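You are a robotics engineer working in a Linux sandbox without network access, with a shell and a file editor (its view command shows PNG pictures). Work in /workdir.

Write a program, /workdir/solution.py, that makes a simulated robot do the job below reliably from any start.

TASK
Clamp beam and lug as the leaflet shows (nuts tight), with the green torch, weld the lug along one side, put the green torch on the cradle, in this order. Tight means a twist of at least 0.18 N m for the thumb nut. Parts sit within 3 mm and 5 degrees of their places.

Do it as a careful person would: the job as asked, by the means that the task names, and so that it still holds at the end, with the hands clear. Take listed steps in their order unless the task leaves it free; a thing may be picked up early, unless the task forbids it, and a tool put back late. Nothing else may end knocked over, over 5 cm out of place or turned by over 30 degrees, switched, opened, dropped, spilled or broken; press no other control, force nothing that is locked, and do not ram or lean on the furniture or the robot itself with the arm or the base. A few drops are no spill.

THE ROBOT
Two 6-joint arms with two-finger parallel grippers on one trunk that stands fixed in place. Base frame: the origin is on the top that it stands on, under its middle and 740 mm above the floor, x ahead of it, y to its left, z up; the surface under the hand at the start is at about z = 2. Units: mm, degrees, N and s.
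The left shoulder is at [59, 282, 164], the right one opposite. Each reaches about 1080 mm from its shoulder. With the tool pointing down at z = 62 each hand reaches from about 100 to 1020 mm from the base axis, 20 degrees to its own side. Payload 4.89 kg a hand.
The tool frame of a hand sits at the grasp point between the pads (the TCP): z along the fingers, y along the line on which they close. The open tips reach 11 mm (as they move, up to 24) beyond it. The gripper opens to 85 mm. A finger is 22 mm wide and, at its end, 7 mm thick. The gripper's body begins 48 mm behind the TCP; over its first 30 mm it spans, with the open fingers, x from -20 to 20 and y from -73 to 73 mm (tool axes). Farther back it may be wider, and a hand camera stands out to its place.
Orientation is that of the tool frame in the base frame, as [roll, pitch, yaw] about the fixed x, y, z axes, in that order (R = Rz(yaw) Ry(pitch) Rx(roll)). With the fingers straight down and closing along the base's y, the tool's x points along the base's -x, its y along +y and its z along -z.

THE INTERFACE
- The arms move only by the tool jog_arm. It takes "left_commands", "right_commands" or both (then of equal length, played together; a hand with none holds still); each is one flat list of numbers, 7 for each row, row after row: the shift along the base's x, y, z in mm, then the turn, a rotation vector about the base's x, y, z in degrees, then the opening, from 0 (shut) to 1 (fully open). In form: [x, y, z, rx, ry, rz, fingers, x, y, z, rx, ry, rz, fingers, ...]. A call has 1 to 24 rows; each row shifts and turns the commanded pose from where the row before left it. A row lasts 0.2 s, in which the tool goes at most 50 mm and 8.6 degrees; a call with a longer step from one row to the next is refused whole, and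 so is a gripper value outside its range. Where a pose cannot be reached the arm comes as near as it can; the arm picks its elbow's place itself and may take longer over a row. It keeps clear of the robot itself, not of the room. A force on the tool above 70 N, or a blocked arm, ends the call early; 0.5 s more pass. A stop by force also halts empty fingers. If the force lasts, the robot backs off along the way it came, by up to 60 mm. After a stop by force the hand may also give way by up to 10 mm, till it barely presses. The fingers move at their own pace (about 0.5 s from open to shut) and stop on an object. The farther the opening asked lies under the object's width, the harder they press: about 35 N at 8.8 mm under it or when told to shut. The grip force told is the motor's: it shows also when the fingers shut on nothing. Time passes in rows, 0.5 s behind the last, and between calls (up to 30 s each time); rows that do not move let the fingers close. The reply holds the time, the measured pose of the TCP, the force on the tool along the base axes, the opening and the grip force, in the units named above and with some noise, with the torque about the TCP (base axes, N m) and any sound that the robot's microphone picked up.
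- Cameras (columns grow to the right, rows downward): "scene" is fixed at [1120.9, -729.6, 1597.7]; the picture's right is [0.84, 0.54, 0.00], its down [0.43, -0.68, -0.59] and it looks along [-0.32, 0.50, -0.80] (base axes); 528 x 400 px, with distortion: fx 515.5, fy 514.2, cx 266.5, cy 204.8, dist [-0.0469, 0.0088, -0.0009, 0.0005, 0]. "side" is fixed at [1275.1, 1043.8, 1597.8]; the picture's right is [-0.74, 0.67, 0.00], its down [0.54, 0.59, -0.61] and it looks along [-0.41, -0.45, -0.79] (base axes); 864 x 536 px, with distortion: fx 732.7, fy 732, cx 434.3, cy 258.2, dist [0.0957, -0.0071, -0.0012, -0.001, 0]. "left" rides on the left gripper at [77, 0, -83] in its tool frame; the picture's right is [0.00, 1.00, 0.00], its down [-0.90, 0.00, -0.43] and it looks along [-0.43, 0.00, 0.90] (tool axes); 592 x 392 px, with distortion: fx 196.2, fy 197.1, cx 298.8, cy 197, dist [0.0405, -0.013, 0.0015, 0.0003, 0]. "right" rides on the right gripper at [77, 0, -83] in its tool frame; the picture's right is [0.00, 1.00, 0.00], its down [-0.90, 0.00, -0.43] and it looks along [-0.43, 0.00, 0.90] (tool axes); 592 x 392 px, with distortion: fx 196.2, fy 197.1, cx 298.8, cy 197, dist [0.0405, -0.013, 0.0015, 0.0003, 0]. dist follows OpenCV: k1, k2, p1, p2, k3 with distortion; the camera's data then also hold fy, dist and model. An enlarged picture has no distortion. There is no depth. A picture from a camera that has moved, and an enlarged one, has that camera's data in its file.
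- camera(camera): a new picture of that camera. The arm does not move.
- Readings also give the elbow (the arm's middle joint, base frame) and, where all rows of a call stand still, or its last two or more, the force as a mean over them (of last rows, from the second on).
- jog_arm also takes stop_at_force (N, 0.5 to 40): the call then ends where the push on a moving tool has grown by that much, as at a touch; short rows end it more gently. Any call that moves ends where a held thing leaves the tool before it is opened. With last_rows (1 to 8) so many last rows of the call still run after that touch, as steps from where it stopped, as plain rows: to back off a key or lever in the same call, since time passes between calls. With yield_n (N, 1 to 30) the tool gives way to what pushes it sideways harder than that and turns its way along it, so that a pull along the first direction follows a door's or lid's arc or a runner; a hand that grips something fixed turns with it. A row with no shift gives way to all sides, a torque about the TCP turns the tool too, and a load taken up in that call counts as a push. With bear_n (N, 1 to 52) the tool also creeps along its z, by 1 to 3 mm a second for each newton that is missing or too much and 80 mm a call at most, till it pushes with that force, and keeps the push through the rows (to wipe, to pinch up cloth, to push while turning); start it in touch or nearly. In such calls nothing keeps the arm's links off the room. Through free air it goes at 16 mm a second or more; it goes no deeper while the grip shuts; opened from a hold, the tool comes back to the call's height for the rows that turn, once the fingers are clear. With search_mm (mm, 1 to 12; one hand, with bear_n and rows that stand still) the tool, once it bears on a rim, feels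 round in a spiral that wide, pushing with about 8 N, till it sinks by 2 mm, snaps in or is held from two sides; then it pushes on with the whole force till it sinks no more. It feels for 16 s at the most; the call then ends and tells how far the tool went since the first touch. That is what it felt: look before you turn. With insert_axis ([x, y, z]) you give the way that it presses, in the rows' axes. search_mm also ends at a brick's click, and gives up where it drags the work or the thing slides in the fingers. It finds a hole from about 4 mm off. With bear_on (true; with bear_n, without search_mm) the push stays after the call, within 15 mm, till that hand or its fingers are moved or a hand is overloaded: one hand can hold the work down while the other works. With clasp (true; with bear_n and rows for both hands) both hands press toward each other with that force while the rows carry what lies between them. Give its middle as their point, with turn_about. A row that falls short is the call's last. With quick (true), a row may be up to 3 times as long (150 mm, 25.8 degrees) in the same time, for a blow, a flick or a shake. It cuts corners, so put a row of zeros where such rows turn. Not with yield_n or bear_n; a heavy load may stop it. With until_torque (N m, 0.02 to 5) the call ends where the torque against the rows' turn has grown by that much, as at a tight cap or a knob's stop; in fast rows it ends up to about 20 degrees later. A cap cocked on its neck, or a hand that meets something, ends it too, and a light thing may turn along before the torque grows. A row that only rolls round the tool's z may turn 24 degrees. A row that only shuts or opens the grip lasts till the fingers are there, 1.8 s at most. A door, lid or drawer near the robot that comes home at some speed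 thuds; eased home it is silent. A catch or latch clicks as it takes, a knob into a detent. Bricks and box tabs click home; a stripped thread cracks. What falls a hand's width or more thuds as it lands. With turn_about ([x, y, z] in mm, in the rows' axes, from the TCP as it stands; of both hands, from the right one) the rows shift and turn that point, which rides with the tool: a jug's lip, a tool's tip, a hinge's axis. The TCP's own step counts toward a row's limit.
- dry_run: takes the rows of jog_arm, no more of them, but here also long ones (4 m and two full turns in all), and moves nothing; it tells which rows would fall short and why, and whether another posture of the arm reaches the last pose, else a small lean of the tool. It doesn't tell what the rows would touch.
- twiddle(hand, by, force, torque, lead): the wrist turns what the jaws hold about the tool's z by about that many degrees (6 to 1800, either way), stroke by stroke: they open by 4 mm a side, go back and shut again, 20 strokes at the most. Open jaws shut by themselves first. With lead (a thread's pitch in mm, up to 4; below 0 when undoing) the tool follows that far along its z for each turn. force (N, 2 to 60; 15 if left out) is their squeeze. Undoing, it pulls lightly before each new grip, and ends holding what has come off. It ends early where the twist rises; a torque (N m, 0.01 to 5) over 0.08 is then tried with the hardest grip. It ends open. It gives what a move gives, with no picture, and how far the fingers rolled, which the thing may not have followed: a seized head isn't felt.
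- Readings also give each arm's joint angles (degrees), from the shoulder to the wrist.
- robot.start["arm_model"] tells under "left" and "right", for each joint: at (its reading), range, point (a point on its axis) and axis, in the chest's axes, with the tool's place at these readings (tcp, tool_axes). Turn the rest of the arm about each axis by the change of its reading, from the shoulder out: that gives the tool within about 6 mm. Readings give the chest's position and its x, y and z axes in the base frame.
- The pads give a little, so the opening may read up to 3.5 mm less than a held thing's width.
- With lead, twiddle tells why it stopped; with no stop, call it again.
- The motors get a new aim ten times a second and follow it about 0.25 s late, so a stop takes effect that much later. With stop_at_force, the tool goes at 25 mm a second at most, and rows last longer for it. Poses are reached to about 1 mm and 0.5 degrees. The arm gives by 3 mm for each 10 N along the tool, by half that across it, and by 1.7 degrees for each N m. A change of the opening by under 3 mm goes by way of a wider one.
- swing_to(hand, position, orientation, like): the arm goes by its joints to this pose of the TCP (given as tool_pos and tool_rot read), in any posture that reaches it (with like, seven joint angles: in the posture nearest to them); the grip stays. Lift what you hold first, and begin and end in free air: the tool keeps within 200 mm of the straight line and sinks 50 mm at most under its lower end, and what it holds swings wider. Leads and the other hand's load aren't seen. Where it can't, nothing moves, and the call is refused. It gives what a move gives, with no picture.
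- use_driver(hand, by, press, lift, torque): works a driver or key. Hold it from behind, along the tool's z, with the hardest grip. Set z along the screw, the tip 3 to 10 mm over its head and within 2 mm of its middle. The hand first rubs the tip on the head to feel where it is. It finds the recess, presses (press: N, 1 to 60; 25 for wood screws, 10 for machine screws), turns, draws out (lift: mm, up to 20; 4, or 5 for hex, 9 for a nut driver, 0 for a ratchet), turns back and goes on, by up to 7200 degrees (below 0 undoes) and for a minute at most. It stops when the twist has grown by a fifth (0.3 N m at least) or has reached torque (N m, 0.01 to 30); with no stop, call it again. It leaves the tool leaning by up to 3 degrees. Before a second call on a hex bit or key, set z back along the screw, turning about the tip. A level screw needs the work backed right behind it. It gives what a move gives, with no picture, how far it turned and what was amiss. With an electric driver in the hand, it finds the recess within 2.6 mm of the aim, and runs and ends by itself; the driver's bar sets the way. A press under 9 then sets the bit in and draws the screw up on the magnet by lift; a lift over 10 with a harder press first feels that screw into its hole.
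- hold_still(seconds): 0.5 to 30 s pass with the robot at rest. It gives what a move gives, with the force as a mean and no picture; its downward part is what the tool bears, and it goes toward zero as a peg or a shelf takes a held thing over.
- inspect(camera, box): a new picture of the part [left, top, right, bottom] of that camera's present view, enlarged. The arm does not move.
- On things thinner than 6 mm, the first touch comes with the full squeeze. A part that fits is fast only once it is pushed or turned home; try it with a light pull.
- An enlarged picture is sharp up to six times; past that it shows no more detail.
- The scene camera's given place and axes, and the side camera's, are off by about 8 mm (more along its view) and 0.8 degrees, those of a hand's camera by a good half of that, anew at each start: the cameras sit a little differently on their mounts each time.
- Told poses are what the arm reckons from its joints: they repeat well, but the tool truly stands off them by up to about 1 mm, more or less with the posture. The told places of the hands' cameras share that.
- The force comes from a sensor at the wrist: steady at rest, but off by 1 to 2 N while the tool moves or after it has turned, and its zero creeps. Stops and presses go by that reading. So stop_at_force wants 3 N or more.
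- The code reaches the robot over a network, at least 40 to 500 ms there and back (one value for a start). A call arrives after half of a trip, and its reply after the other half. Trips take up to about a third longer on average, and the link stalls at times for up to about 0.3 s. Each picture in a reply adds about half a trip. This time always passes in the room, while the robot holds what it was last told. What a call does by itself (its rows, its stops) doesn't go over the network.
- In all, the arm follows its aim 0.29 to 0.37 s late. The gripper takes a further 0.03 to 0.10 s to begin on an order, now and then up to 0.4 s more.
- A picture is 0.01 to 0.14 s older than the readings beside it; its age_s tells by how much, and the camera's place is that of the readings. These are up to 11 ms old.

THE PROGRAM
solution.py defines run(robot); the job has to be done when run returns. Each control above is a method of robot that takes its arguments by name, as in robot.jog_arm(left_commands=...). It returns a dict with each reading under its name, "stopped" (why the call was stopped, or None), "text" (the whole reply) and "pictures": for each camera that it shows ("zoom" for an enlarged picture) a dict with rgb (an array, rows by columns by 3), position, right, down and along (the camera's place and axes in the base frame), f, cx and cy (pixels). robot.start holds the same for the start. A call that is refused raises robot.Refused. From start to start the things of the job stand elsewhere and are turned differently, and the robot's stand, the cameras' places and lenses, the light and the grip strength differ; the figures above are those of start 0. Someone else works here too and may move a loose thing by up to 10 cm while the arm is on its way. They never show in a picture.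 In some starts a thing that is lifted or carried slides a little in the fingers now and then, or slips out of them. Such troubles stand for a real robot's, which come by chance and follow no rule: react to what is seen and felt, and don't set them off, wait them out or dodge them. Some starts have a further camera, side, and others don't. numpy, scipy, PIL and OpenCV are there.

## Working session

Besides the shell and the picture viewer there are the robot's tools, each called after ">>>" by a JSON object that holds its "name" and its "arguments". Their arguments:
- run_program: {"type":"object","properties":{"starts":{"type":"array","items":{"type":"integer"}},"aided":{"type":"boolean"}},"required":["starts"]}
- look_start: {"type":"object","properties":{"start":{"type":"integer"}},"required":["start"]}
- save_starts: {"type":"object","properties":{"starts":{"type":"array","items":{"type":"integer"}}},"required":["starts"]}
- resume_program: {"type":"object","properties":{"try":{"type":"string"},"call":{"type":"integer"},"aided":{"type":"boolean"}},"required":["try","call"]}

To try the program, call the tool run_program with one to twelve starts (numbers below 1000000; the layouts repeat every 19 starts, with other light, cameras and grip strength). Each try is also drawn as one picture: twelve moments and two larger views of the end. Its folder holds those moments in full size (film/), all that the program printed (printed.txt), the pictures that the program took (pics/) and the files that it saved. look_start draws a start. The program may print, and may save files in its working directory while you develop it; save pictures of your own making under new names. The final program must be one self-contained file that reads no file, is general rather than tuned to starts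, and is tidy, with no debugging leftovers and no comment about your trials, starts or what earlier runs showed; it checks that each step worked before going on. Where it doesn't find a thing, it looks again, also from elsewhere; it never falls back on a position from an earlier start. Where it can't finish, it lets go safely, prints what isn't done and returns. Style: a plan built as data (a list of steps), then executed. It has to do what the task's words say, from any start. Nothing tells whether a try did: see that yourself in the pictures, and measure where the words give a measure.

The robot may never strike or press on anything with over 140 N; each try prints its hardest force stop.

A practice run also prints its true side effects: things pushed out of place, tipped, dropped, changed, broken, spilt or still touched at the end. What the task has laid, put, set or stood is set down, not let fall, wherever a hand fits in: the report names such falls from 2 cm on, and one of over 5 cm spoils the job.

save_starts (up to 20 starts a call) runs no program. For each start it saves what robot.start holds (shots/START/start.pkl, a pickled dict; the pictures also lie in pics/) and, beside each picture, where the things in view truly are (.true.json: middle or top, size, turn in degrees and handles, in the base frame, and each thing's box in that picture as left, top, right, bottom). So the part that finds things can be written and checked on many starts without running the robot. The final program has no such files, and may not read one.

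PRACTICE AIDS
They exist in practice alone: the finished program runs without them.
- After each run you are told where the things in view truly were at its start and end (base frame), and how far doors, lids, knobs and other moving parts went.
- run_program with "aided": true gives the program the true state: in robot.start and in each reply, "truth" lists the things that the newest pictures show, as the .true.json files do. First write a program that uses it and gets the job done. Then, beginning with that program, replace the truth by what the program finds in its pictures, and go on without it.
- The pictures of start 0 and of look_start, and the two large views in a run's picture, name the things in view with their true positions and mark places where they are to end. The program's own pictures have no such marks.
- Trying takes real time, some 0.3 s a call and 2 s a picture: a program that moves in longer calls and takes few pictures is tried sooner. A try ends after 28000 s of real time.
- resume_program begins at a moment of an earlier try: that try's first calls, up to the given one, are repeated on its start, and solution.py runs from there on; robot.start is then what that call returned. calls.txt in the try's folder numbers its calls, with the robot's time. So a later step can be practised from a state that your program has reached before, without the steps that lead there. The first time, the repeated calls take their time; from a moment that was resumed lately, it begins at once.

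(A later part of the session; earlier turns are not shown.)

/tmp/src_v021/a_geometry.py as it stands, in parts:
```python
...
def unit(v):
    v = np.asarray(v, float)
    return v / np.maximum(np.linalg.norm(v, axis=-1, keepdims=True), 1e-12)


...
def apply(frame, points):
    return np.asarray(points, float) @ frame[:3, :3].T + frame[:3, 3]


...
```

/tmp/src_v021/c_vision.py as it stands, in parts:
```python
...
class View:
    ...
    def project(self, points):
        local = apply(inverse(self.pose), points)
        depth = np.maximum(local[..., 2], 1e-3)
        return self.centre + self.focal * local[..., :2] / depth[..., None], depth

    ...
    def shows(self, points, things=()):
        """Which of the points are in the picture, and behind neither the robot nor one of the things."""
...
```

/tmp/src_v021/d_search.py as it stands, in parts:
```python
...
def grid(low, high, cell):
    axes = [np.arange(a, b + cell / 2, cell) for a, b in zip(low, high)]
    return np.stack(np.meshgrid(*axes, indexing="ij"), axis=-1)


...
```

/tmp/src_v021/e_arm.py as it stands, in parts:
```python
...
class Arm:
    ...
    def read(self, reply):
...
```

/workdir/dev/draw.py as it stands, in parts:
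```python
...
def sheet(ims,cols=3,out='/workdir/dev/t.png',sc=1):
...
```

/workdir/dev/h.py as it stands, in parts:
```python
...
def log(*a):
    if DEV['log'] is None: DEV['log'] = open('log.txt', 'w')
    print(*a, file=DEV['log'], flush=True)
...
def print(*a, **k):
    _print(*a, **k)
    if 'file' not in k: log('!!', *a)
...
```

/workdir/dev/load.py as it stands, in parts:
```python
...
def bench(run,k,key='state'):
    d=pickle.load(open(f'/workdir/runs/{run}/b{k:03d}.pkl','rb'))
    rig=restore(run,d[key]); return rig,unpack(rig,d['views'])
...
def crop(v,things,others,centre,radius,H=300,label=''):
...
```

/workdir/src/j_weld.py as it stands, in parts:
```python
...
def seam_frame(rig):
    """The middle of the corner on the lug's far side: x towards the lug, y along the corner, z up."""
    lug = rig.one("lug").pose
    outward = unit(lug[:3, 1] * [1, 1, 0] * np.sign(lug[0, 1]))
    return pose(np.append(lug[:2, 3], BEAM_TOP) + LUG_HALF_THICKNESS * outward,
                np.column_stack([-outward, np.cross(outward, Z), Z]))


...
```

```bash
cd /workdir; grep -H -E "SEAM" runs/021_*/log.txt | sed 's/runs.021_//; s/.log.txt//' | tr -s ' ' | awk -F: '{a[$1]=a[$1] $2} END{for(k in a) print k, substr(a[k],1,330)}'; cat > /tmp/s1.py <<'EOF'
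exec(open('/workdir/dev/load.py').read())
import re
run=sys.argv[1]; ks=[int(x) for x in re.findall(r'SEAM(\d+)',open(f'/workdir/runs/{run}/log.txt').read())]
ims=[]
for k in (ks[0],ks[1],ks[-1]):
    rig,views=bench(run,k); seam=seam_frame(rig)
    places=np.arange(-30,31,5); patch = grid((-1.5, -2.5), (1.5, 2.5), 0.25) @ [X + Z, Y] + 2.2 * (Z - X)
    for v in views:
        r=[]
        for place in places:
            points=apply(seam,patch+place*Y)
            tone = cv2.remap(v.tone, np.float32(v.project(points)[0]), None, cv2.INTER_LINEAR).mean(2)
            r.append(np.std(tone - ndimage.gaussian_filter1d(tone, 4, axis=1)) - v.grain if v.shows(points.reshape(-1,3),rig.things).all() else np.nan)
        print(k,v.camera,round(v.grain,2),np.round(r,1))
        ims.append(crop(v,[],[],seam[:3,3],28,H=300,label=str(k)))
sheet(ims,len(views))
EOF
python /tmp/s1.py 021_start91
```

```text
start109  SEAM57 [-30 -25 -20 -15 -10 -5 0 5 10 15 20 25 30] SEAM61 []
start80  SEAM64 [-30 -25 -20 -15 -10 -5 0 5 10 15 20 25 30] SEAM68 []
start91  SEAM64 [-30 -25 -20 -15 -10 -5 0 5 10 15 20 25 30] SEAM68 [20 25 30] SEAM72 [25 30] SEAM81 [30] SEAM85 [25 30] SEAM89 [25 30] SEAM98 [30] SEAM102 [25 30] SEAM106 [30] SEAM116 [30] SEAM121 [30] SEAM125 [30] SEAM135 [25 30] SEAM140 [25] SEAM144 [25 30] SEAM154 [25 30] SEAM158 [25 30] SEAM163 [25 30] SEAM172 [25 30] SEAM177 [25 30
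start92  SEAM56 [-30 -25 -20 -15 -10 -5 0 5 10 15 20 25 30] SEAM60 []
start102  SEAM71 [-30 -25 -20 -15 -10 -5 0 5 10 15 20 25 30] SEAM75 []
start94  SEAM57 [-30 -25 -20 -15 -10 -5 0 5 10 15 20 25 30] SEAM62 []
start112  SEAM78 [-30 -25 -20 -15 -10 -5 0 5 10 15 20 25 30] SEAM85 []
start86  SEAM62 [-30 -25 -20 -15 -10 -5 0 5 10 15 20 25 30] SEAM68 []
start96  SEAM55 [-30 -25 -20 -15 -10 -5 0 5 10 15 20 25 30] SEAM60 []
start87  SEAM67 [-30 -25 -20 -15 -10 -5 0 5 10 15 20 25 30] SEAM72 []
start88  SEAM69 [-30 -25 -20 -15 -10 -5 0 5 10 20 25 30] SEAM73 []
start98  SEAM63 [-30 -25 -20 -15 -10 -5 0 5 10 15 20 25 30] SEAM68 []
64 scene 1.58 [ nan  nan  nan  nan  nan  nan -0.5 -1.2 -1.2 -1.2 -1.  -1.2 -0.8]
64 right 0.98 [nan nan nan nan nan nan nan nan nan nan nan nan nan]
64 left 0.39 [ 0.2  0.  -0.  -0.1 -0.1 -0.  -0.  -0.1 -0.1  nan  nan  nan  nan]
68 scene 1.57 [nan nan nan nan nan nan nan 2.1 0.8 1.  0.2 0.1 0.2]
68 right 0.97 [nan nan nan nan nan nan nan nan nan nan nan nan nan]
68 left 0.42 [ 9.1 11.  12.5 13.  13.1 11.5 11.3  9.2  6.6  7.3  nan  nan  nan]
200 scene 1.59 [nan nan nan nan nan nan nan 4.  4.3 4.  1.9 0.1 0.3]
200 right 0.96 [nan nan nan nan nan nan nan nan nan nan nan nan nan]
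200 left 0.41 [ 9.6 11.4 13.3 13.5 14.  11.6 11.4 11.1 10.7 11.5  nan  nan  nan]
```

View /workdir/dev/t.png

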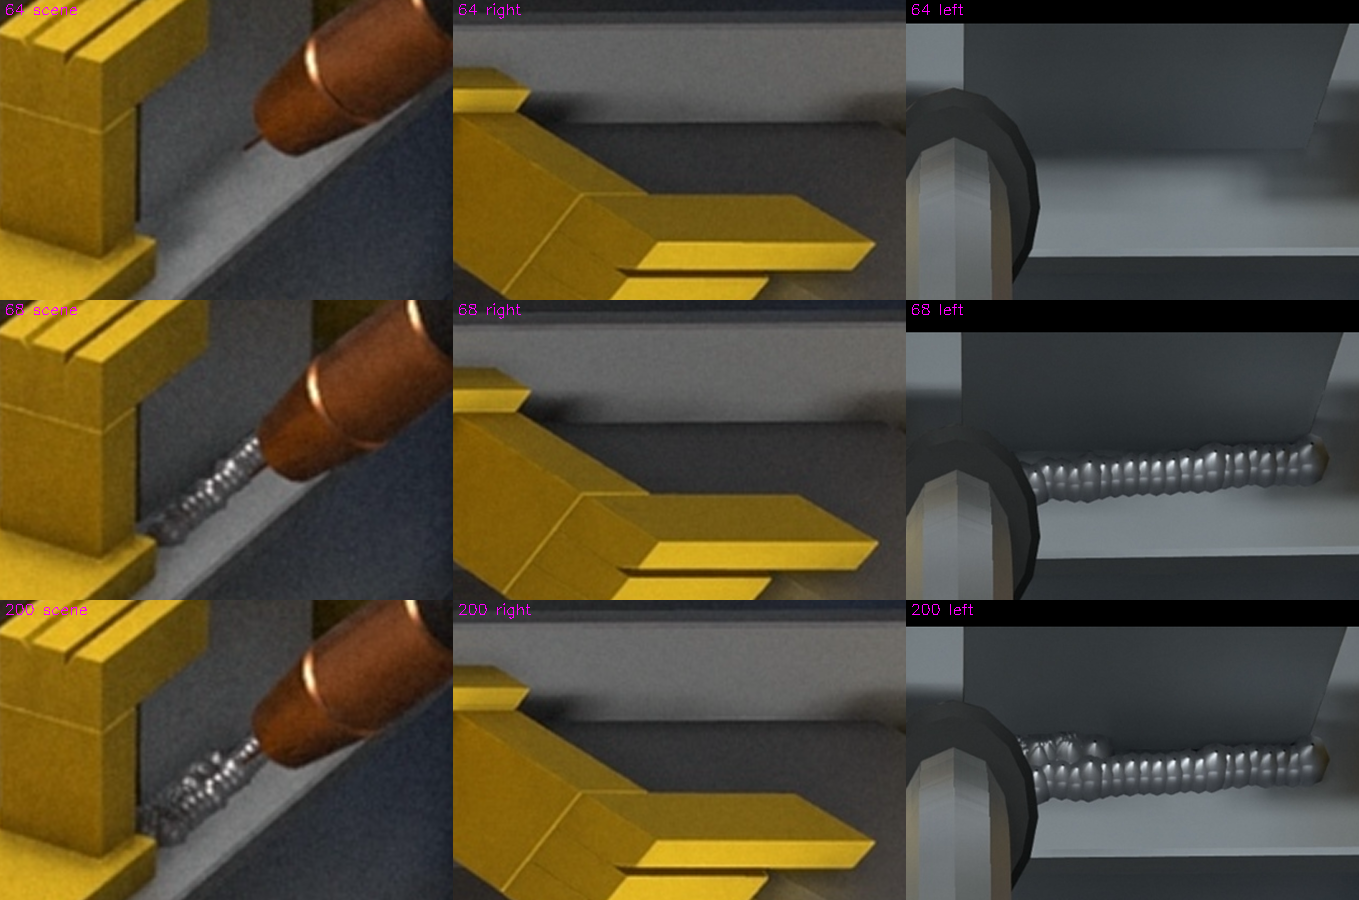

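```bash
cd /workdir; sed -n '/SEAM64/,/SEAM68/p' runs/021_start91/log.txt | cut -c1-290; cat > /tmp/s2.py <<'EOF'
exec(open('/workdir/dev/load.py').read())
import re,os
ims=[]
for run in sorted(sum([glob.glob(f'/workdir/runs/{p}*') for p in sys.argv[1:]],[])):
    run=os.path.basename(run); ks=[int(x) for x in re.findall(r'SEAM(\d+)',open(f'/workdir/runs/{run}/log.txt').read())]
    if len(ks)<2: continue
    rig,views=bench(run,ks[1]); seam=seam_frame(rig); v=[v for v in views if v.camera=='left'][0]
    pts=apply(seam,grid((-11,-38),(11,38),0.2)@[-unit(X+Z),-Y])
    im=cv2.remap(v.rgb[...,::-1].copy(),np.float32(v.project(pts)[0]),None,cv2.INTER_LINEAR)
    im=np.uint8(np.clip(im*(150/np.percentile(im,85)),0,255)); cv2.putText(im,run,(200,12),0,0.4,(255,0,255),1); ims.append(im)
while len(ims)%4: ims.append(ims[0]*0)
cv2.imwrite('/workdir/dev/t.png',np.vstack([np.hstack(ims[i:i+4]) for i in range(0,len(ims),4)]))
EOF
python /tmp/s2.py 020 021
```

```text
 SEAM64 [-30 -25 -20 -15 -10  -5   0   5  10  15  20  25  30]
  441 970.3s weld/move l [710.6 281.7 224.5] e[0.6 -0.5 -0.0] F[0.1 -0.8 -4.6] T[0.17 -0.2 -0.1] o29.9 g33.0
  442 972.4s line_up/move l [691.7 281.9 204.8] e[1.1 -0.3 -0.3] F[0.4 -0.1 -4.7] T[0.09 -0.15 -0.05] o29.9 g33.0
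  443 973.7s measure/measure l [691.6 281.9 204.7] e[0.0 0.0 0.0] F[0.4 0.0 -4.6] T[0.08 -0.17 -0.05] o29.9 g32.3
 M65 torch True [598.5 281.7 195.4] h-179.9 t0.2 moved [-0.19 -0.18 -0.29] [ 0.09 -0.01  0.01] sc 0.57/378 ri 0.58/326 le 0.69/262
  447 979.4s lay_bead/set_fingers r [319.4 -277.0 448.0] e[0.4 -0.1 -0.5] F[-0.8 0.5 0.3] T[-0.03 -0.09 0.01] o53.9 g0.1
  448 984.5s lay_bead/travel r [627.7 281.6 258.1] e[-0.3 -0.7 -0.4] F[-2.0 -0.2 1.0] T[0.05 -0.16 0.04] o53.9 g0.0
  449 986.0s line_up/move l [691.7 281.8 204.7] e[1.0 -0.6 -0.5] F[0.6 0.0 -5.3] T[0.06 -0.1 -0.06] o29.9 g32.6
  450 987.4s measure/measure l [691.7 281.8 204.7] e[0.0 0.0 0.0] F[0.6 0.1 -5.2] T[0.07 -0.1 -0.06] o29.9 g33.1
 M66 torch True [598.7 281.8 195.2] h-179.9 t0.3 moved [ 0.11  0.16 -0.15] [ 0.04 -0.1  -0.03] sc 0.55/378 ri 0.59/302 le 0.66/261
  454 993.3s lay_bead/feel_to l [691.7 281.8 204.7] e[0.0 0.0 0.0] F[0.7 0.3 -5.0] T[0.05 -0.11 -0.04] o29.9 g32.9
  455 998.0s lay_bead/feel_to r [628.4 282.8 208.7] e[0.3 0.3 0.3] F[0.1 -0.1 0.3] T[0.0 0.03 0.02] o53.9 g0.1
  456 1003.6s weld/lay_bead l [691.6 261.8 204.9] e[0.8 -0.7 -0.2] F[0.7 -2.5 -5.2] T[-0.11 0.06 0.11] o29.9 g32.7 r [627.8 262.7 209.1] e[-0.3 -0.0 0.7] F[-0.1 3.1 0.5] T[0.1 -0.09 0.09] o31.3 g19.2 heard: click
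  457 1008.7s weld/lay_bead l [691.7 238.8 204.9] e[0.8 -0.5 -0.2] F[2.2 -2.3 -6.8] T[0.3 -0.33 0.13] o29.9 g33.4 r [628.2 239.8 208.7] e[0.2 0.2 0.2] F[-1.3 2.6 0.8] T[-0.23 0.19 -0.04] o31.3 g19.1
  458 1013.8s weld/lay_bead l [691.3 215.6 205.0] e[0.3 -0.5 -0.1] F[1.5 -1.7 -6.1] T[-0.05 -0.15 0.14] o29.9 g33.1 r [627.7 216.6 208.5] e[-0.4 0.1 -0.1] F[-0.6 1.8 0.3] T[0.16 0.09 0.04] o31.3 g18.7
  459 1015.0s lay_bead/set_fingers r [628.1 216.2 208.8] e[0.1 -0.3 0.3] F[0.9 0.2 0.3] T[-0.03 0.15 -0.03] o53.9 g0.0
  460 1017.3s lay_bead/withdraw r [628.2 216.2 258.5] e[0.1 0.0 -0.3] F[0.9 0.6 -0.7] T[-0.06 0.06 -0.05] o53.9 g0.0
  461 1021.9s park/travel r [319.0 -277.3 447.9] e[0.1 -0.4 -0.6] F[1.1 0.1 -0.4] T[-0.04 0.15 -0.02] o53.9 g0.0
  462 1024.0s lay_bead/move l [710.4 216.3 224.3] e[0.4 0.0 -0.4] F[0.0 0.4 -5.1] T[0.08 -0.11 0.0] o29.9 g33.2
  463 1025.4s weld/travel l [710.3 216.2 224.4] e[0.3 -0.1 -0.3] F[0.1 0.5 -5.4] T[0.07 -0.09 0.01] o29.9 g32.8
  464 1026.7s measure/measure l [710.3 216.3 224.4] e[0.0 0.0 0.0] F[-0.1 0.7 -5.4] T[0.04 -0.11 0.0] o29.9 g32.5
 M67 torch True [616.9 216.4 213.4] h-180.0 t1.2 moved [-0.3  -0.26 -1.79] [ 0.08 -1.24  0.27] sc 0.57/376 ri 0.56/347 le 0.64/257
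 SEAM68 [20 25 30]
```

View /workdir/dev/t.png

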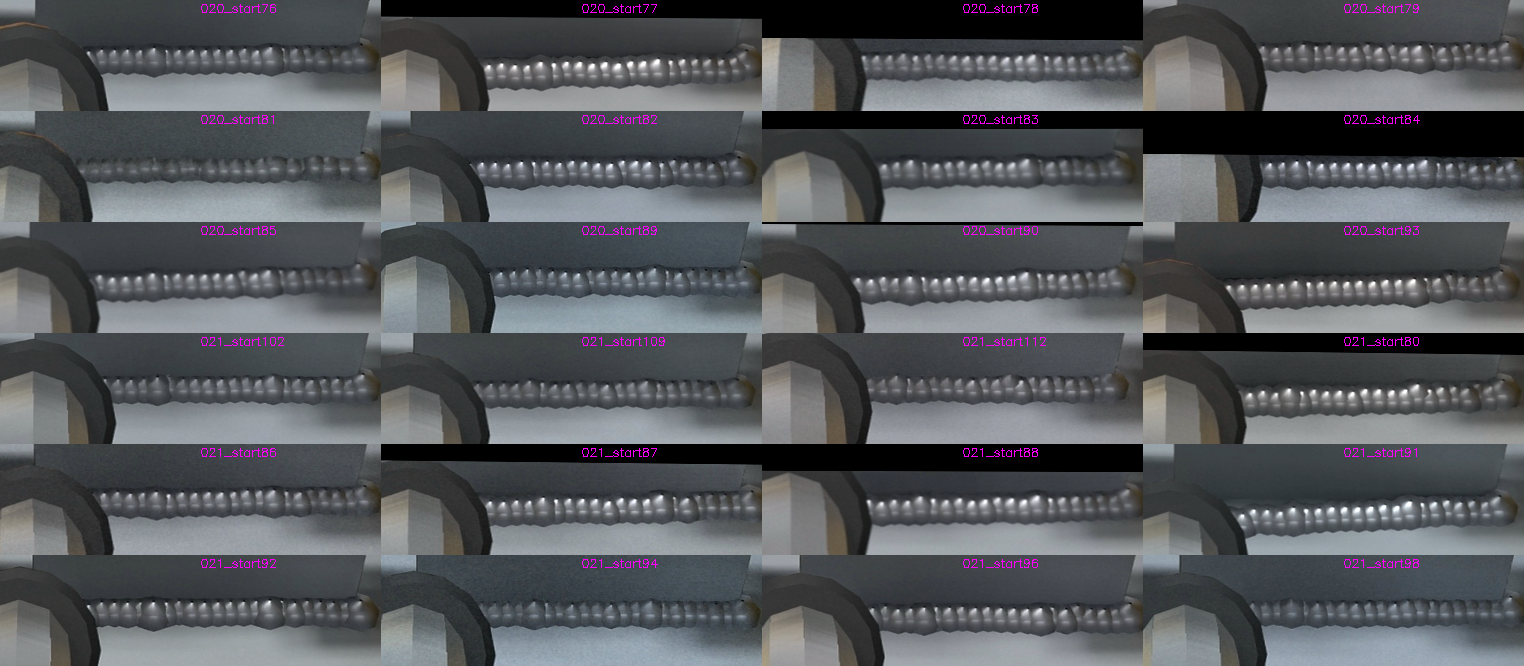

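```bash
cd /workdir && ls && cat src/j_weld.py
```

```text
dev
pics
runs
shots
solution.py
src
start0


# ---------------------------------------------------------------- welding, and tidying up

STANDOFF, STAND_BACK, WELD_SPEED = 12.5, 40, 5.5
SEAM_END, OVERLAP, BEAD_RIPPLE = LUG_HALF_LENGTH + 1, 13, 0.9
TRIGGER_GRASP = grasps_at((-37, -0.7, 0), Y, 31.5, 9, (30,))[1]
TRIGGER_FREE, TRIGGER_PRESSED = 54, 27
SIGN_TOLERANCE = 25


def seam_frame(rig):
    """The middle of the corner on the lug's far side: x towards the lug, y along the corner, z up."""
    lug = rig.one("lug").pose
    outward = unit(lug[:3, 1] * [1, 1, 0] * np.sign(lug[0, 1]))
    return pose(np.append(lug[:2, 3], BEAM_TOP) + LUG_HALF_THICKNESS * outward,
                np.column_stack([-outward, np.cross(outward, Z), Z]))


def torch_at_seam(rig, along, standoff):
    """The torch's pose with its nozzle aimed at 45 degrees into the corner."""
    return seam_frame(rig) @ pose(along * Y - NOZZLE_END - standoff * NOZZLE_WAY)


def bare_places(rig):
    """The places along the corner that show no bead. A bead is rippled, where the bare corner is smooth."""
    seam = seam_frame(rig)
    places = np.arange(-30, 31, 5)
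    patch = grid((-1.5, -2.5), (1.5, 2.5), 0.25) @ [X + Z, Y] + 2.2 * (Z - X)
    ripples = np.full(len(places), -np.inf)
    for camera in rig.finders:
        view = rig.look(camera, seam[:3, 3], 40)
        for k, place in enumerate(places):
            points = apply(seam, patch + place * Y)
            if view.shows(points.reshape(-1, 3), rig.things).all():
                tone = cv2.remap(view.tone, np.float32(view.project(points)[0]), None, cv2.INTER_LINEAR).mean(2)
                ripples[k] = max(ripples[k], np.std(tone - ndimage.gaussian_filter1d(tone, 4, axis=1)) - view.grain)
    seen = np.isfinite(ripples)
    if seen.mean() < 0.5:
        raise Trouble("the corner to be welded cannot be seen")
    return places[np.interp(places, places[seen], ripples[seen]) < BEAD_RIPPLE]


def take_torch(rig):
    """Takes the torch by the back of its handle; one that has fallen over goes back to its cradle first."""
    arm, torch, grasp = rig.arms["left"], rig.one("torch"), KINDS["torch"].grasps[0]
    check_bench(rig)
    for _ in range(2):
        stance = best_stance(rig, arm, torch, Place(torch.pose, KINDS["torch"].seat.lead_in), grasp)
        if stance.place:
            return take(rig, arm, torch, grasp, stance)
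        fit_part(rig, "torch")
        rig.fitted.remove(torch)
    raise Trouble("the left hand cannot take the torch")


def lay_bead(rig, begin, end):
    """The left hand guides the torch; the right one goes along with it and pinches the trigger."""
    holder, helper = rig.arms["left"], rig.arms["right"]
    torch = holder.held
    line_up(rig, holder, torch_at_seam(rig, begin, STANDOFF))
    rig.set_fingers(helper, TRIGGER_FREE)
    rig.travel(helper, helper.joints_for(shifted(torch.pose @ TRIGGER_GRASP.pose, 50 * Z))[0])
    line_up(rig, holder, torch_at_seam(rig, begin, STANDOFF))

    count = int(np.ceil((end - begin) / (WELD_SPEED * ROW_SECONDS)))
    rows = np.zeros((4 + count, 6))
    rows[4:, :3] = seam_frame(rig)[:3, 1] * (end - begin) / count
    try:
        if rig.feel_to(helper, torch.pose @ TRIGGER_GRASP.pose, 6, 15) > 2.5:
            raise Trouble("the fingers met something on their way to the trigger")
        helper.asked_opening = TRIGGER_PRESSED
        for part in np.array_split(rows, int(np.ceil(len(rows) / ROWS_IN_CALL))):
            stopped = rig.jog({holder: part, helper: part})["stopped"]
            if stopped or abs(helper.opening - TRIGGER_GRASP.width) > 1.8:
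                raise Trouble(f"the weld was cut short ({stopped})")
    finally:
        rig.set_fingers(helper, TRIGGER_FREE)
        helper.way_out = [shifted(helper.pose, 50 * Z)]
    withdraw(rig, helper)
    rig.park(helper)
    rig.move(holder, torch_at_seam(rig, end, STAND_BACK) @ inverse(holder.grip), 0.2)


def weld(rig):
    """Welds what is bare of the corner, till the bead is seen to run from end to end."""
    take_torch(rig)
    arm = rig.arms["left"]
    for _ in range(3):
        rig.travel(arm, arm.joints_for(torch_at_seam(rig, SEAM_END, STAND_BACK) @ inverse(arm.grip))[0])
        measure_grip(rig, arm)
        bare = bare_places(rig)
        if not len(bare):
            return
        begin, end = max(bare[0] - OVERLAP, -SEAM_END), min(bare[-1] + OVERLAP, SEAM_END)
        rig.move(arm, torch_at_seam(rig, begin, STAND_BACK) @ inverse(arm.grip), 0.2)
        lay_bead(rig, begin, end)
    raise Trouble("the bead does not run from end to end")


def hang_up_torch(rig):
    arm = rig.arms["left"]
    if arm.held:
        put(rig, arm, replace(arm.held_from, place=free_seats(rig, "torch")[0]))
    else:
        check_bench(rig)
        if max(gap(rig.one("torch").pose, rig.homes["torch"])) > 4:
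            fit_part(rig, "torch")


def pushing_way(sign, home, height, lean):
    """Tool poses that set the open finger tips on a sign's face, slide it nearly home, and leave it."""
    face = sign.solid.points[sign.solid.points[:, 2] > height - 4, 0].max()
    touch = station((face, 0, height), 0, lean * Y) @ pose([-11, 0, -tip_reach(FULL_OPENING)])
    return [sign.pose @ pose([12, 0, 100]) @ touch, sign.pose @ pose(12 * X) @ touch, sign.pose @ touch,
            home @ pose(10 * X) @ touch, home @ pose(25 * X) @ touch, home @ pose([25, 0, 100]) @ touch]


def push_back(rig, sign):
    ways = [(arm, pushing_way(sign, rig.homes[sign.name], height, lean))
            for arm in rig.arms.values() for height, lean in ((22, 30), (40, 32), (60, 36), (65, 30))]
    costs = [way_cost(rig, arm, sign, frames, FULL_OPENING) for arm, frames in ways]
    if min(costs) == np.inf:
        raise Trouble(f"no hand can reach the {sign.name}")
    push(rig, *ways[np.argmin(costs)], FULL_OPENING)


def restore_signs(rig):
    """The left shoulder shoves the card when the arm reaches far to the left."""
    for _ in range(3):
        check_signs(rig)
        shoved = [thing for thing in rig.things
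                  if thing.name in SIGNS and gap(thing.pose, rig.homes[thing.name])[0] > SIGN_TOLERANCE]
        if not shoved:
            return
        push_back(rig, shoved[0])
    raise Trouble(f"the {shoved[0].name} does not go back to its place")
```

```bash
cd /workdir && cat src/k_plan.py; cat dev/h.py; cat dev/build.py
```

```text
# ---------------------------------------------------------------- the plan

ATTEMPTS, DEAD_ENDS = 8, 2


@dataclass
class Step:
    """A step that tidies up is taken even where an earlier step has failed."""
    title: str
    action: object
    arguments: tuple = ()
    tidies_up: bool = False


PLAN = [
    Step("look the bench over", survey),
    Step("stand the first shoe in its ringed holes", fit_part, ("shoe",)),
    Step("stand the second shoe in its ringed holes", fit_part, ("shoe",)),
    Step("lay the beam into the shoes", fit_part, ("beam",)),
    Step("put the first strap on its stud", fit_part, ("strap",)),
    Step("put the second strap on its stud", fit_part, ("strap",)),
    Step("screw the first nut tight", fit_part, ("nut",)),
    Step("screw the second nut tight", fit_part, ("nut",)),
    Step("set the lug into the forks", fit_part, ("lug",)),
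    Step("weld the lug along one side", weld),
    Step("put the torch on its cradle", hang_up_torch),
    Step("leave the card and the leaflet where they stood", restore_signs, tidies_up=True),
    Step("take the hands away", free_hands, tidies_up=True),
]


def carry_out(rig, step):
    troubles = []
    while len(troubles) < ATTEMPTS and sum(isinstance(trouble, DeadEnd) for trouble in troubles) < DEAD_ENDS:
        try:
            if troubles or step.tidies_up:
                free_hands(rig)
            step.action(rig, *step.arguments)
            return True
        except (Trouble, rig.robot.Refused) as trouble:
            print(f"{step.title}: {trouble}")
            troubles.append(trouble)
    return False


def run(robot):
    rig, not_done = Rig(robot), []
    for step in PLAN:
        if (not_done and not step.tidies_up) or not carry_out(rig, step):
            not_done.append(step.title)
    if not_done:
        print("Not done: " + "; ".join(not_done))
# ---- dev harness
import pickle, time, traceback, os, sys
np.set_printoptions(precision=2, suppress=True, linewidth=200)
DEV = dict(n=0, log=None, k=0, rig=None)
RESUME = None   # (state file, first step)
LAST = None
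NO_SIDE = False
def heading(frame): return np.degrees(np.arctan2(frame[1, 0], frame[0, 0]))
def wrap(angle): return (angle + 180) % 360 - 180
def log(*a):
    if DEV['log'] is None: DEV['log'] = open('log.txt', 'w')
    print(*a, file=DEV['log'], flush=True)
def brief(p): return f"{p[:3,3].round(1)} h{heading(p):.1f} t{angle_between(p[:3,2],Z):.1f}"
class Spy:
    def __init__(s, robot): s._r = robot; s.start = robot.start; s.Refused = robot.Refused
    def __getattr__(s, name):
        def f(**k):
            try: r = getattr(s._r, name)(**k)
            except s._r.Refused as e:
                log('  REFUSED', name, e); raise
            DEV['n'] += 1
            if name not in ('inspect', 'camera'):
                sides = [x for x in ('left', 'right') if x + '_commands' in k or k.get('hand') == x]
                extra = [l for l in r['text'].split('\n') if l and not l.startswith(('left_', 'right_', 'chest', 'clock', 'left joints', 'right joints'))]
                who = [fr.name for fr in traceback.extract_stack()[-8:-1] if fr.name not in ('call', 'jog', 'follow', 'wrapped', '_spy_jog')][-2:]
                if name == 'hold_still' and DEV['rig']: sides = [x for x, a in DEV['rig'].arms.items() if a.held]
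                if sides or extra:
                    log(f"  {DEV['n']} {r.get('clock')}s {'/'.join(who)}", *[f"{x[0]} {r[x+'_tool_pos']} e{(r[x+'_tool_pos']-DEV.get('aims',{}).get(x,np.array(r[x+'_tool_pos']))).round(1).tolist()} F{r[x+'_contact_force']} T{r[x+'_wrist_torque']} o{r[x+'_opening']} g{r[x+'_grasp_force']}".replace(', ', ' ') for x in sides], *extra)
            elif 'truth' in r: DEV['truth'] = r['truth']
            return r
        return f
def _draw(v, things, others):
    im = v.rgb[..., ::-1].copy()
    for t in things:
        i = v.visible_edges(t, [*things, *others])
        if not len(i): continue
        px, _ = v.project(apply(t.pose, t.solid.points[i])); _, _, m, c, ps = v.match_edges(t, i, 0.8)
        for p, ok in zip(px, (np.abs(m) < np.maximum(0.8, 1.1 * ps)) & (c > 0.25)):
            cv2.circle(im, tuple((p * 16).round().astype(int)), 14, ((0, 255, 0) if t is things[0] else (255, 255, 0)) if ok else (0, 0, 255), -1, cv2.LINE_AA, 4)
    return cv2.resize(im, (int(im.shape[1] * 392 / im.shape[0]), 392), interpolation=cv2.INTER_AREA)
def _state(rig):
    ix = {id(t): k for k, t in enumerate(rig.things)}
    return dict(mounts=rig.mounts, things=[(t.name, t.pose) for t in rig.things], fitted=[ix[id(t)] for t in rig.fitted], unsettled={ix[id(t)]: v for t, v in rig.unsettled.items()}, homes=rig.homes,
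                arms={s: (ix.get(id(a.held)), a.grip, a.held_width, a.held_from and (a.held_from.place.pose, a.held_from.place.lead_in, a.held_from.opening), a.asked_opening, a.way_out, a.pose, a.opening) for s, a in rig.arms.items()}, call=DEV['n'])
def _pack(v): return dict(camera=v.camera, balls=v.robot_balls, jpg=cv2.imencode('.jpg', v.rgb, [1, 97])[1], picture=dict(f=v.focal, cx=v.centre[0], cy=v.centre[1], position=v.told[:3, 3], right=v.told[:3, 0], down=v.told[:3, 1], along=v.told[:3, 2]))
_look = Rig.look
def _spy_look(self, *a, **k):
    v = _look(self, *a, **k); DEV.setdefault('views', []).append(v); return v
Rig.look = _spy_look
_jog = Rig.jog
def _spy_jog(self, rows, **o):
    aims = {a: a.aim[:3, 3] + np.sum(r, axis=0)[:3] for a, r in rows.items()}
    DEV['aims'] = {a.side: p for a, p in aims.items()}
    try: return _jog(self, rows, **o)
    finally: DEV['aims'] = {}
Rig.jog = _spy_jog
_measure = measure
def measure(rig, thing, *a, **k):
    before = thing.pose; DEV['views'] = []; state = _state(rig)
    ok = _measure(rig, thing, *a, **k)
    views = DEV['views']; DEV['k'] += 1; others = rig.all_but(thing)
    log(f" M{DEV['k']} {thing.name} {ok} {brief(thing.pose)} moved {thing.pose[:3,3]-before[:3,3]} {spin_of(thing.pose[:3,:3]@before[:3,:3].T)}", ' '.join('%s %.2f/%d' % (v.camera[:2], *support([v], thing, others)) for v in views))
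    pickle.dump(dict(state=state, index=rig.things.index(thing), after=thing.pose, views=[_pack(v) for v in views], poses=[v.pose for v in views]), open(f"m{DEV['k']:03d}.pkl", 'wb'))
    return ok
_find = find
def find(rig, views, thing, *a):
    t = time.process_time(); ok = _find(rig, views, thing, *a)
    log(f" find {thing.name} {ok} {len(views)} views", brief(thing.pose) + ' %.2f/%d' % support(views, thing, rig.things, 1.2) if ok else '', f'{time.process_time()-t:.0f}s')
    return ok
def _with_views(f):
    def wrapped(rig):
        DEV['views'] = []; state = _state(rig)
        try: f(rig)
        finally:
            DEV['k'] += 1
            pickle.dump(dict(state=state, end=_state(rig), views=[_pack(v) for v in DEV['views']]), open(f"b{DEV['k']:03d}.pkl", 'wb'))
        log(f" B{DEV['k']}", ' '.join('%s %.2f/%d' % (t.name, *support(DEV['views'][:2 * len(rig.finders) - 2], t, rig.things, 1.5)) for t in rig.things if t.name in PARTS + SIGNS))
    return wrapped
check_bench = _with_views(check_bench)
_bare = bare_places
def bare_places(rig):
    DEV['views'] = []; state = _state(rig); r = _bare(rig); DEV['k'] += 1
    pickle.dump(dict(state=state, end=state, views=[_pack(v) for v in DEV['views']]), open(f"b{DEV['k']:03d}.pkl", 'wb'))
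    log(f" SEAM{DEV['k']}", r)
    return r
PLAN[0].action = _with_views(survey)
_choose = choose_transfer
def choose_transfer(rig, things):
    t = time.process_time(); m = _choose(rig, things); name = things[0].name
    if not m: return log(f" PLAN {name} SHOVE", things[0].middle.round())
    a, b = m.take.place.pose @ m.grasp.pose, m.leave.place.pose @ m.grasp.pose
    log(f" PLAN {name} {m.thing.middle.round()} {m.arm.side} w{m.grasp.width:.0f} {'' if m.leave.place.is_seat else 'STOP'} to {brief(m.leave.place.pose)} cost {m.cost:.1f} ({m.take.cost:.1f} {m.leave.cost:.1f}) lean {angle_between(a[:3,2],-Z):.0f} {angle_between(b[:3,2],-Z):.0f} {time.process_time()-t:.0f}s")
    return m
_print = print
def print(*a, **k):
    _print(*a, **k)
    if 'file' not in k: log('!!', *a)
_carry = carry_out
def carry_out(rig, step):
    k = ALL.index(step) if step in ALL else 99; DEV['rig'] = rig
    pickle.dump(_state(rig), open(f'state{k}.pkl', 'wb'))
    log(f"STEP {k} {step.title} (call {DEV['n']}, {time.time()-DEV['t0']:.0f}s)")
    return _carry(rig, step)
ALL = list(PLAN)
_init = Rig.__init__
def _resumed(self, robot):
    if RESUME:
        robot.start = pickle.load(open(f'/workdir/runs/{RESUME[0]}/first.pkl', 'rb'))
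    if NO_SIDE: robot.start['pictures'].pop('side', None)
    pickle.dump(robot.start, open('first.pkl', 'wb'))
    _init(self, robot)
    if RESUME:
        s = pickle.load(open(f'/workdir/runs/{RESUME[0]}/state{RESUME[1]}.pkl', 'rb'))
        self.call('hold_still', seconds=0.5)
        for a in self.arms.values(): a.aim = a.pose
        self.mounts, self.homes = s['mounts'], s['homes']; DEV['n'] += s['call']
        self.things = [Thing(n, {'plate': PLATE, 'earth lead': FEET_AND_EARTH_LEAD}.get(n) or SEARCHES[n][0], p) for n, p in s['things']]
        self.fitted = [self.things[k] for k in s['fitted']]; self.unsettled = {self.things[k]: v for k, v in s.get('unsettled', {}).items()}
        for side, a in self.arms.items():
            h, a.grip, a.held_width, a.held_from, a.asked_opening, a.way_out = s['arms'][side][:6]
            a.held = None if h is None else self.things[h]
            a.held_from = Stance(0, Place(*a.held_from[:2]), a.held_from[2]) if isinstance(a.held_from, tuple) else None
Rig.__init__ = _resumed
_run = run
def run(robot):
    DEV['t0'] = time.time()
    PLAN[:] = ALL[RESUME[1] if RESUME else 0:LAST]
    try: _run(Spy(robot))
    except Exception:
        print(traceback.format_exc()[-900:])
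    if DEV['rig']: pickle.dump(_state(DEV['rig']), open(f'state{LAST or len(ALL)}.pkl', 'wb'))
    log(f"END call {DEV['n']} {time.time()-DEV['t0']:.0f}s")
DROPS = {}
_take = take
def take(rig, arm, thing, grasp, stance):
    _take(rig, arm, thing, grasp, stance)
    rng = DEV.setdefault('rng', np.random.default_rng(int(abs(rig.finders['scene'].told[:3, 3]).sum() * 10)))
    if rng.uniform() < DROPS.pop(thing.name, 0):
        goal = shifted(arm.pose, rng.normal(size=3) * [7, 7, 0] - 10 * Z) @ pose(rotation=spin(rng.normal(size=3) * 7))
        rig.move(arm, goal, 0.2)
        log(f' DROP {thing.name} from {brief(thing.pose)}')
        held, arm.held = arm.held, None
        rig.set_fingers(arm, arm.opening + 14); rig.call('hold_still', seconds=1); rig.follow(arm, [shifted(arm.pose, 25 * Z)], 0.2); rig.set_fingers(arm, 0)
        raise Trouble(f'TEST DROP {thing.name}')
"""build.py [tail.py ...]: concatenates src/*.py and the given dev tails into solution.py"""
import sys,glob
text=''.join(open(f).read() for f in sorted(glob.glob('/workdir/src/*.py')))
for f in sys.argv[1:]:
    text+='\n\n'+(open(f).read() if f.endswith('.py') else f+'\n')
open('/workdir/solution.py','w').write(text)
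compile(text,'solution.py','exec')
print(len(text.split('\n')),'lines')
```

```bash
cd /workdir && cat src/f_rig.py
```

```text
# ---------------------------------------------------------------- the robot, and what it knows of the bench

ROW_SHIFT, ROW_TURN, ROW_SECONDS, ROWS_IN_CALL = 45, 7.5, 0.2, 24


def calls_along(frames, pace):
    """Cuts a way into calls that start and end gently. Each is a list of shifts and turns."""
    lengths = [max(gap(a, b) / np.array([ROW_SHIFT, ROW_TURN])) / pace + 1e-9 for a, b in zip(frames, frames[1:])]
    marks = np.cumsum([0, *lengths])
    calls = int(np.ceil(marks[-1] / (ROWS_IN_CALL - 2)))
    count = int(np.ceil(marks[-1] / calls)) + 2
    speeds = np.tile([min(k + 1, count - k, 3) for k in range(count)], calls)
    places = np.interp(np.cumsum([0, *speeds]) / speeds.sum() * marks[-1], marks, np.arange(len(marks)))
    before = np.minimum(places.astype(int), len(frames) - 2)
    stops = [blend(frames[k], frames[k + 1], place - k) for k, place in zip(before, places)]
    rows = [[*(b[:3, 3] - a[:3, 3]), *spin_of(b[:3, :3] @ a[:3, :3].T)] for a, b in zip(stops, stops[1:])]
    return [rows[k:k + count] for k in range(0, len(rows), count)]


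def strides(a, b):
    """How far apart two postures are, in steps that move the arm by about a finger's width."""
    return np.max(np.abs(b - a) / [1, 1, 1.5, 3, 3, 6], axis=-1)


def filled_in(postures):
    legs = [np.linspace(a, b, int(strides(a, b)) + 2)[1:] for a, b in zip(postures, postures[1:])]
    return np.vstack([postures[0], *legs])


def winding_way(start, goal, clear):
    """Grows clear branches from both ends till two of them meet, and cuts the corners that can be cut."""
    rng = np.random.default_rng(0)
    trees = [[start]], [[goal]]
    for k in range(1500):
        own, other = trees[k % 2], trees[1 - k % 2]
        target = start + rng.uniform(size=6) * (goal - start) + rng.normal(size=6) * [8, 15, 20, 25, 25, 20]
        branch = min(own, key=lambda postures: strides(postures[-1], target))
        tip = branch[-1] + (target - branch[-1]) * min(1, rng.choice([2, 5, 12, 30]) / strides(branch[-1], target))
        if clear([branch[-1], tip]):
            own.append([*branch, tip])
            meeting = min(other, key=lambda postures: strides(postures[-1], tip))
            if clear([tip, meeting[-1]]):
                ahead, way = (own[-1] + meeting[::-1])[::-1 if k % 2 else 1], [start]
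                while len(ahead) > 1:
                    ahead = ahead[next((n for n in range(len(ahead) - 1, 1, -1) if clear([way[-1], ahead[n]])), 1):]
                    way.append(ahead[0])
                return way
    return None


class Rig:
    """Moves the arms round the known things, and takes pictures.

    unsettled maps each thing that is not known to be at rest to the trail of points along which it last went.
    """

    def __init__(self, robot):
        self.robot = robot
        self.arms = {side: Arm(side, robot.start) for side in ("left", "right")}
        self.finders = {camera: View(camera, picture, []) for camera, picture in robot.start["pictures"].items()}
        self.eyes = {side: inverse(arm.pose) @ self.finders[side].told for side, arm in self.arms.items()}
        self.mounts = {camera: np.eye(4) for camera in self.finders}
        self.things = []
        self.fitted = []
        self.unsettled = {}
        self.failures = []
        self.homes = {}

    def other(self, arm):
        return self.arms["left" if arm.side == "right" else "right"]

    def all_but(self, *things):
        return [thing for thing in self.things if thing not in things]

    def one(self, name):
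        return next(thing for thing in self.things if thing.name == name)

    def call(self, control, **arguments):
        reply = getattr(self.robot, control)(**arguments)
        for arm in self.arms.values():
            arm.read(reply)
            if arm.held:
                arm.held.pose = arm.pose @ arm.grip
        return reply

    # ------------------------------------------------------------ pictures

    def robot_balls(self):
        return np.vstack([arm.balls()[0] for arm in self.arms.values()])

    def finder(self, camera):
        """The camera's whole field as it stands now, without a new picture."""
        view = self.finders[camera]
        if camera in self.arms:
            view.told = self.arms[camera].pose @ self.eyes[camera]
        view.robot_balls = self.robot_balls()
        return view.mounted(self.mounts[camera])

    def look(self, camera, point=None, radius=0):
        """A picture of what lies within the radius of a point, or else of the field beside the fingers."""
        finder = self.finder(camera)
        middle, half = finder.size * [0.5, 0.34], finder.size * 0.34
        if point is not None:
            around = finder.project(point + radius * np.vstack([finder.pose[:3, 1], -finder.pose[:3, 1]]))[0]
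            half = finder.size / 2 * np.clip(np.ptp(around[:, 1]) / finder.size[1], 1 / 6, 1)
            middle = np.clip(around.mean(0), half, finder.size - half)
        reply = self.robot.inspect(camera=camera, box=np.append(middle - half, middle + half).round(1).tolist())
        return View(camera, reply["pictures"]["zoom"], finder.robot_balls).mounted(self.mounts[camera])

    def views_of(self, thing, margin=20):
        """Close pictures of a thing from each camera that has it in sight."""
        others = self.all_but(thing)
        points = apply(thing.pose, thing.solid.points)
        return [self.look(camera, thing.middle, thing.solid.radius + margin) for camera in self.finders
                if self.finder(camera).shows(points, others).mean() > 0.3]

    # ------------------------------------------------------------ room

    def room(self, arm, joints, opening=None, held=None, things=None, other_joints=None):
        """The least room round an arm's links, round its hand and round a held thing, for each posture."""
        balls, others = arm.balls(joints, opening, held), self.other(arm).balls(other_joints)
        hand_end = Arm.LINK_BALLS + len(hand_balls(0))
        room = room_around(balls, things or self.all_but(arm.held))
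        outermost = np.flatnonzero((others[0, :, 3] > 10) | (others[0, :, 3] < 2))
        to_other = ball_gaps(balls[:, [*outermost, *range(hand_end, balls.shape[1], 12)]], others[:, outermost])
        to_itself = ball_gaps(balls[:, hand_end - 3:hand_end], balls[:, :Arm.LINK_BALLS - 5])
        links = np.min([room[:, Arm.SHOULDER_BALLS:Arm.LINK_BALLS].min(1), to_other - 20, to_itself + 10], axis=0)
        return np.array([links, room[:, Arm.LINK_BALLS:hand_end].min(1), room[:, hand_end:].min(1, initial=40)])

    def way_to(self, arm, goal, wanted_room):
        """Postures that lead from where the arm stands to the goal posture, clear of everything known."""
        held = arm.held.at(arm.grip) if arm.held else None
        ends = np.array([arm.joints, goal])
        room_at_ends = self.room(arm, ends, held=held) - 1
        lowest, highest = np.minimum(ends.min(0), arm.low) - 0.5, np.maximum(ends.max(0), arm.high) + 0.5
        lowest[0] = min(*ends[:, 0], 0) - 0.5

        def clear(postures):
            if not np.all((postures >= lowest) & (postures <= highest)):
                return False
            way = filled_in(postures)
            rising = room_at_ends[:, None] + wanted_room / 30 * strides(way[:, None], ends)
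            needed = np.minimum(rising.min(2), wanted_room)
            return all(np.all(self.room(arm, way[::n], held=held) >= needed[:, ::n]) for n in (-7, 1))

        frames = arm.posture(ends)[0]
        detours = [[]]
        for height in frames[:, 2, 3].max() + np.array([0, 40, 80, 130, 200, 280]):
            raised = arm.joints_for([shifted(frame, (height - frame[2, 3]) * Z) for frame in frames])
            detours += [raised[:1], raised[1:], raised]
        ways = ([ends[0], *detour, goal] for detour in detours)
        return next(filter(clear, ways), None) or winding_way(*ends, clear)

    # ------------------------------------------------------------ moves

    def jog(self, rows, **options):
        """Plays shifts and turns, given for each arm that is to move, and keeps track of the commanded poses."""
        commands = {f"{arm.side}_commands": [round(float(value), 4) for row in own
                                             for value in (*row, arm.asked_opening / FULL_OPENING)]
                    for arm, own in rows.items()}
        reply = self.call("jog_arm", **commands, **options)
        for arm, own in rows.items():
            for row in own:
                arm.aim = pose(arm.aim[:3, 3] + row[:3], spin(row[3:]) @ arm.aim[:3, :3])
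            astray = reply["stopped"] or max(gap(arm.aim, arm.pose)) > 4
            arm.aim = blend(arm.aim, arm.pose, 1 if astray else 0.15)
        return reply

    def follow(self, arm, frames, pace=1.0, **options):
        """Moves the tool through the poses. Tells why it was stopped, if it was."""
        if arm.held:
            self.unsettled[arm.held] = np.array([arm.held.at(frame @ arm.grip).middle for frame in [arm.aim, *frames]])
        for rows in calls_along([arm.aim, *frames], pace):
            stopped = self.jog({arm: rows}, **options)["stopped"]
            self.check_hold(arm)
            if stopped:
                return stopped
        return None

    def check_hold(self, arm):
        thing = arm.held
        if not thing or arm.opening > arm.held_width - 3:
            return
        self.set_fingers(arm, 0)
        arm.held_width = arm.opening
        if arm.opening > EMPTY_OPENING:
            raise Trouble(f"the {thing.name} is no longer held as it was taken")
        trail, arm.held = self.unsettled[thing], None
        self.unsettled[thing] = trail[:np.linalg.norm(trail - thing.middle, axis=1).argmin() + 1]
        self.set_fingers(arm, SHOVING_OPENING)
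        raise Trouble(f"the {thing.name} slipped out of the fingers")

    def move(self, arm, goal, pace=0.5):
        """Goes straight to a pose, with nothing expected in the way."""
        stopped = self.follow(arm, [goal], pace)
        if stopped or gap(arm.pose, goal)[0] > 6:
            raise Trouble(f"the {arm.side} arm did not arrive ({stopped})")

    def feel_to(self, arm, goal, force, speed):
        """Creeps to a pose, in mm a second, or till the tool meets something. Gives how far short it stopped."""
        self.call("hold_still", seconds=0.5)
        way = unit(goal[:3, 3] - arm.pose[:3, 3])
        self.follow(arm, [goal], speed * ROW_SECONDS / ROW_SHIFT, stop_at_force=force)
        return (goal[:3, 3] - arm.pose[:3, 3]) @ way

    def set_fingers(self, arm, opening):
        arm.asked_opening = min(opening, FULL_OPENING)
        self.jog({arm: np.zeros((1, 6))})

    def travel(self, arm, goal):
        """Goes through free air to a posture."""
        if not arm.allows(goal):
            raise Trouble(f"a place is out of the {arm.side} arm's reach")
        for wanted_room, pace in ((22, 0.7 if arm.held else 1), (8, 0.3)):
            way = self.way_to(arm, goal, wanted_room)
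            if way:
                break
        else:
            raise Trouble(f"no clear way for the {arm.side} arm")
        frames = arm.posture(filled_in(way))[0]
        stopped = self.follow(arm, frames[1:], pace)
        if stopped or gap(arm.pose, frames[-1])[0] > 8:
            raise Trouble(f"the {arm.side} arm did not arrive ({stopped})")

    def park(self, arm):
        if np.abs(arm.joints - REST_JOINTS).max() > 3:
            self.travel(arm, REST_JOINTS)
```

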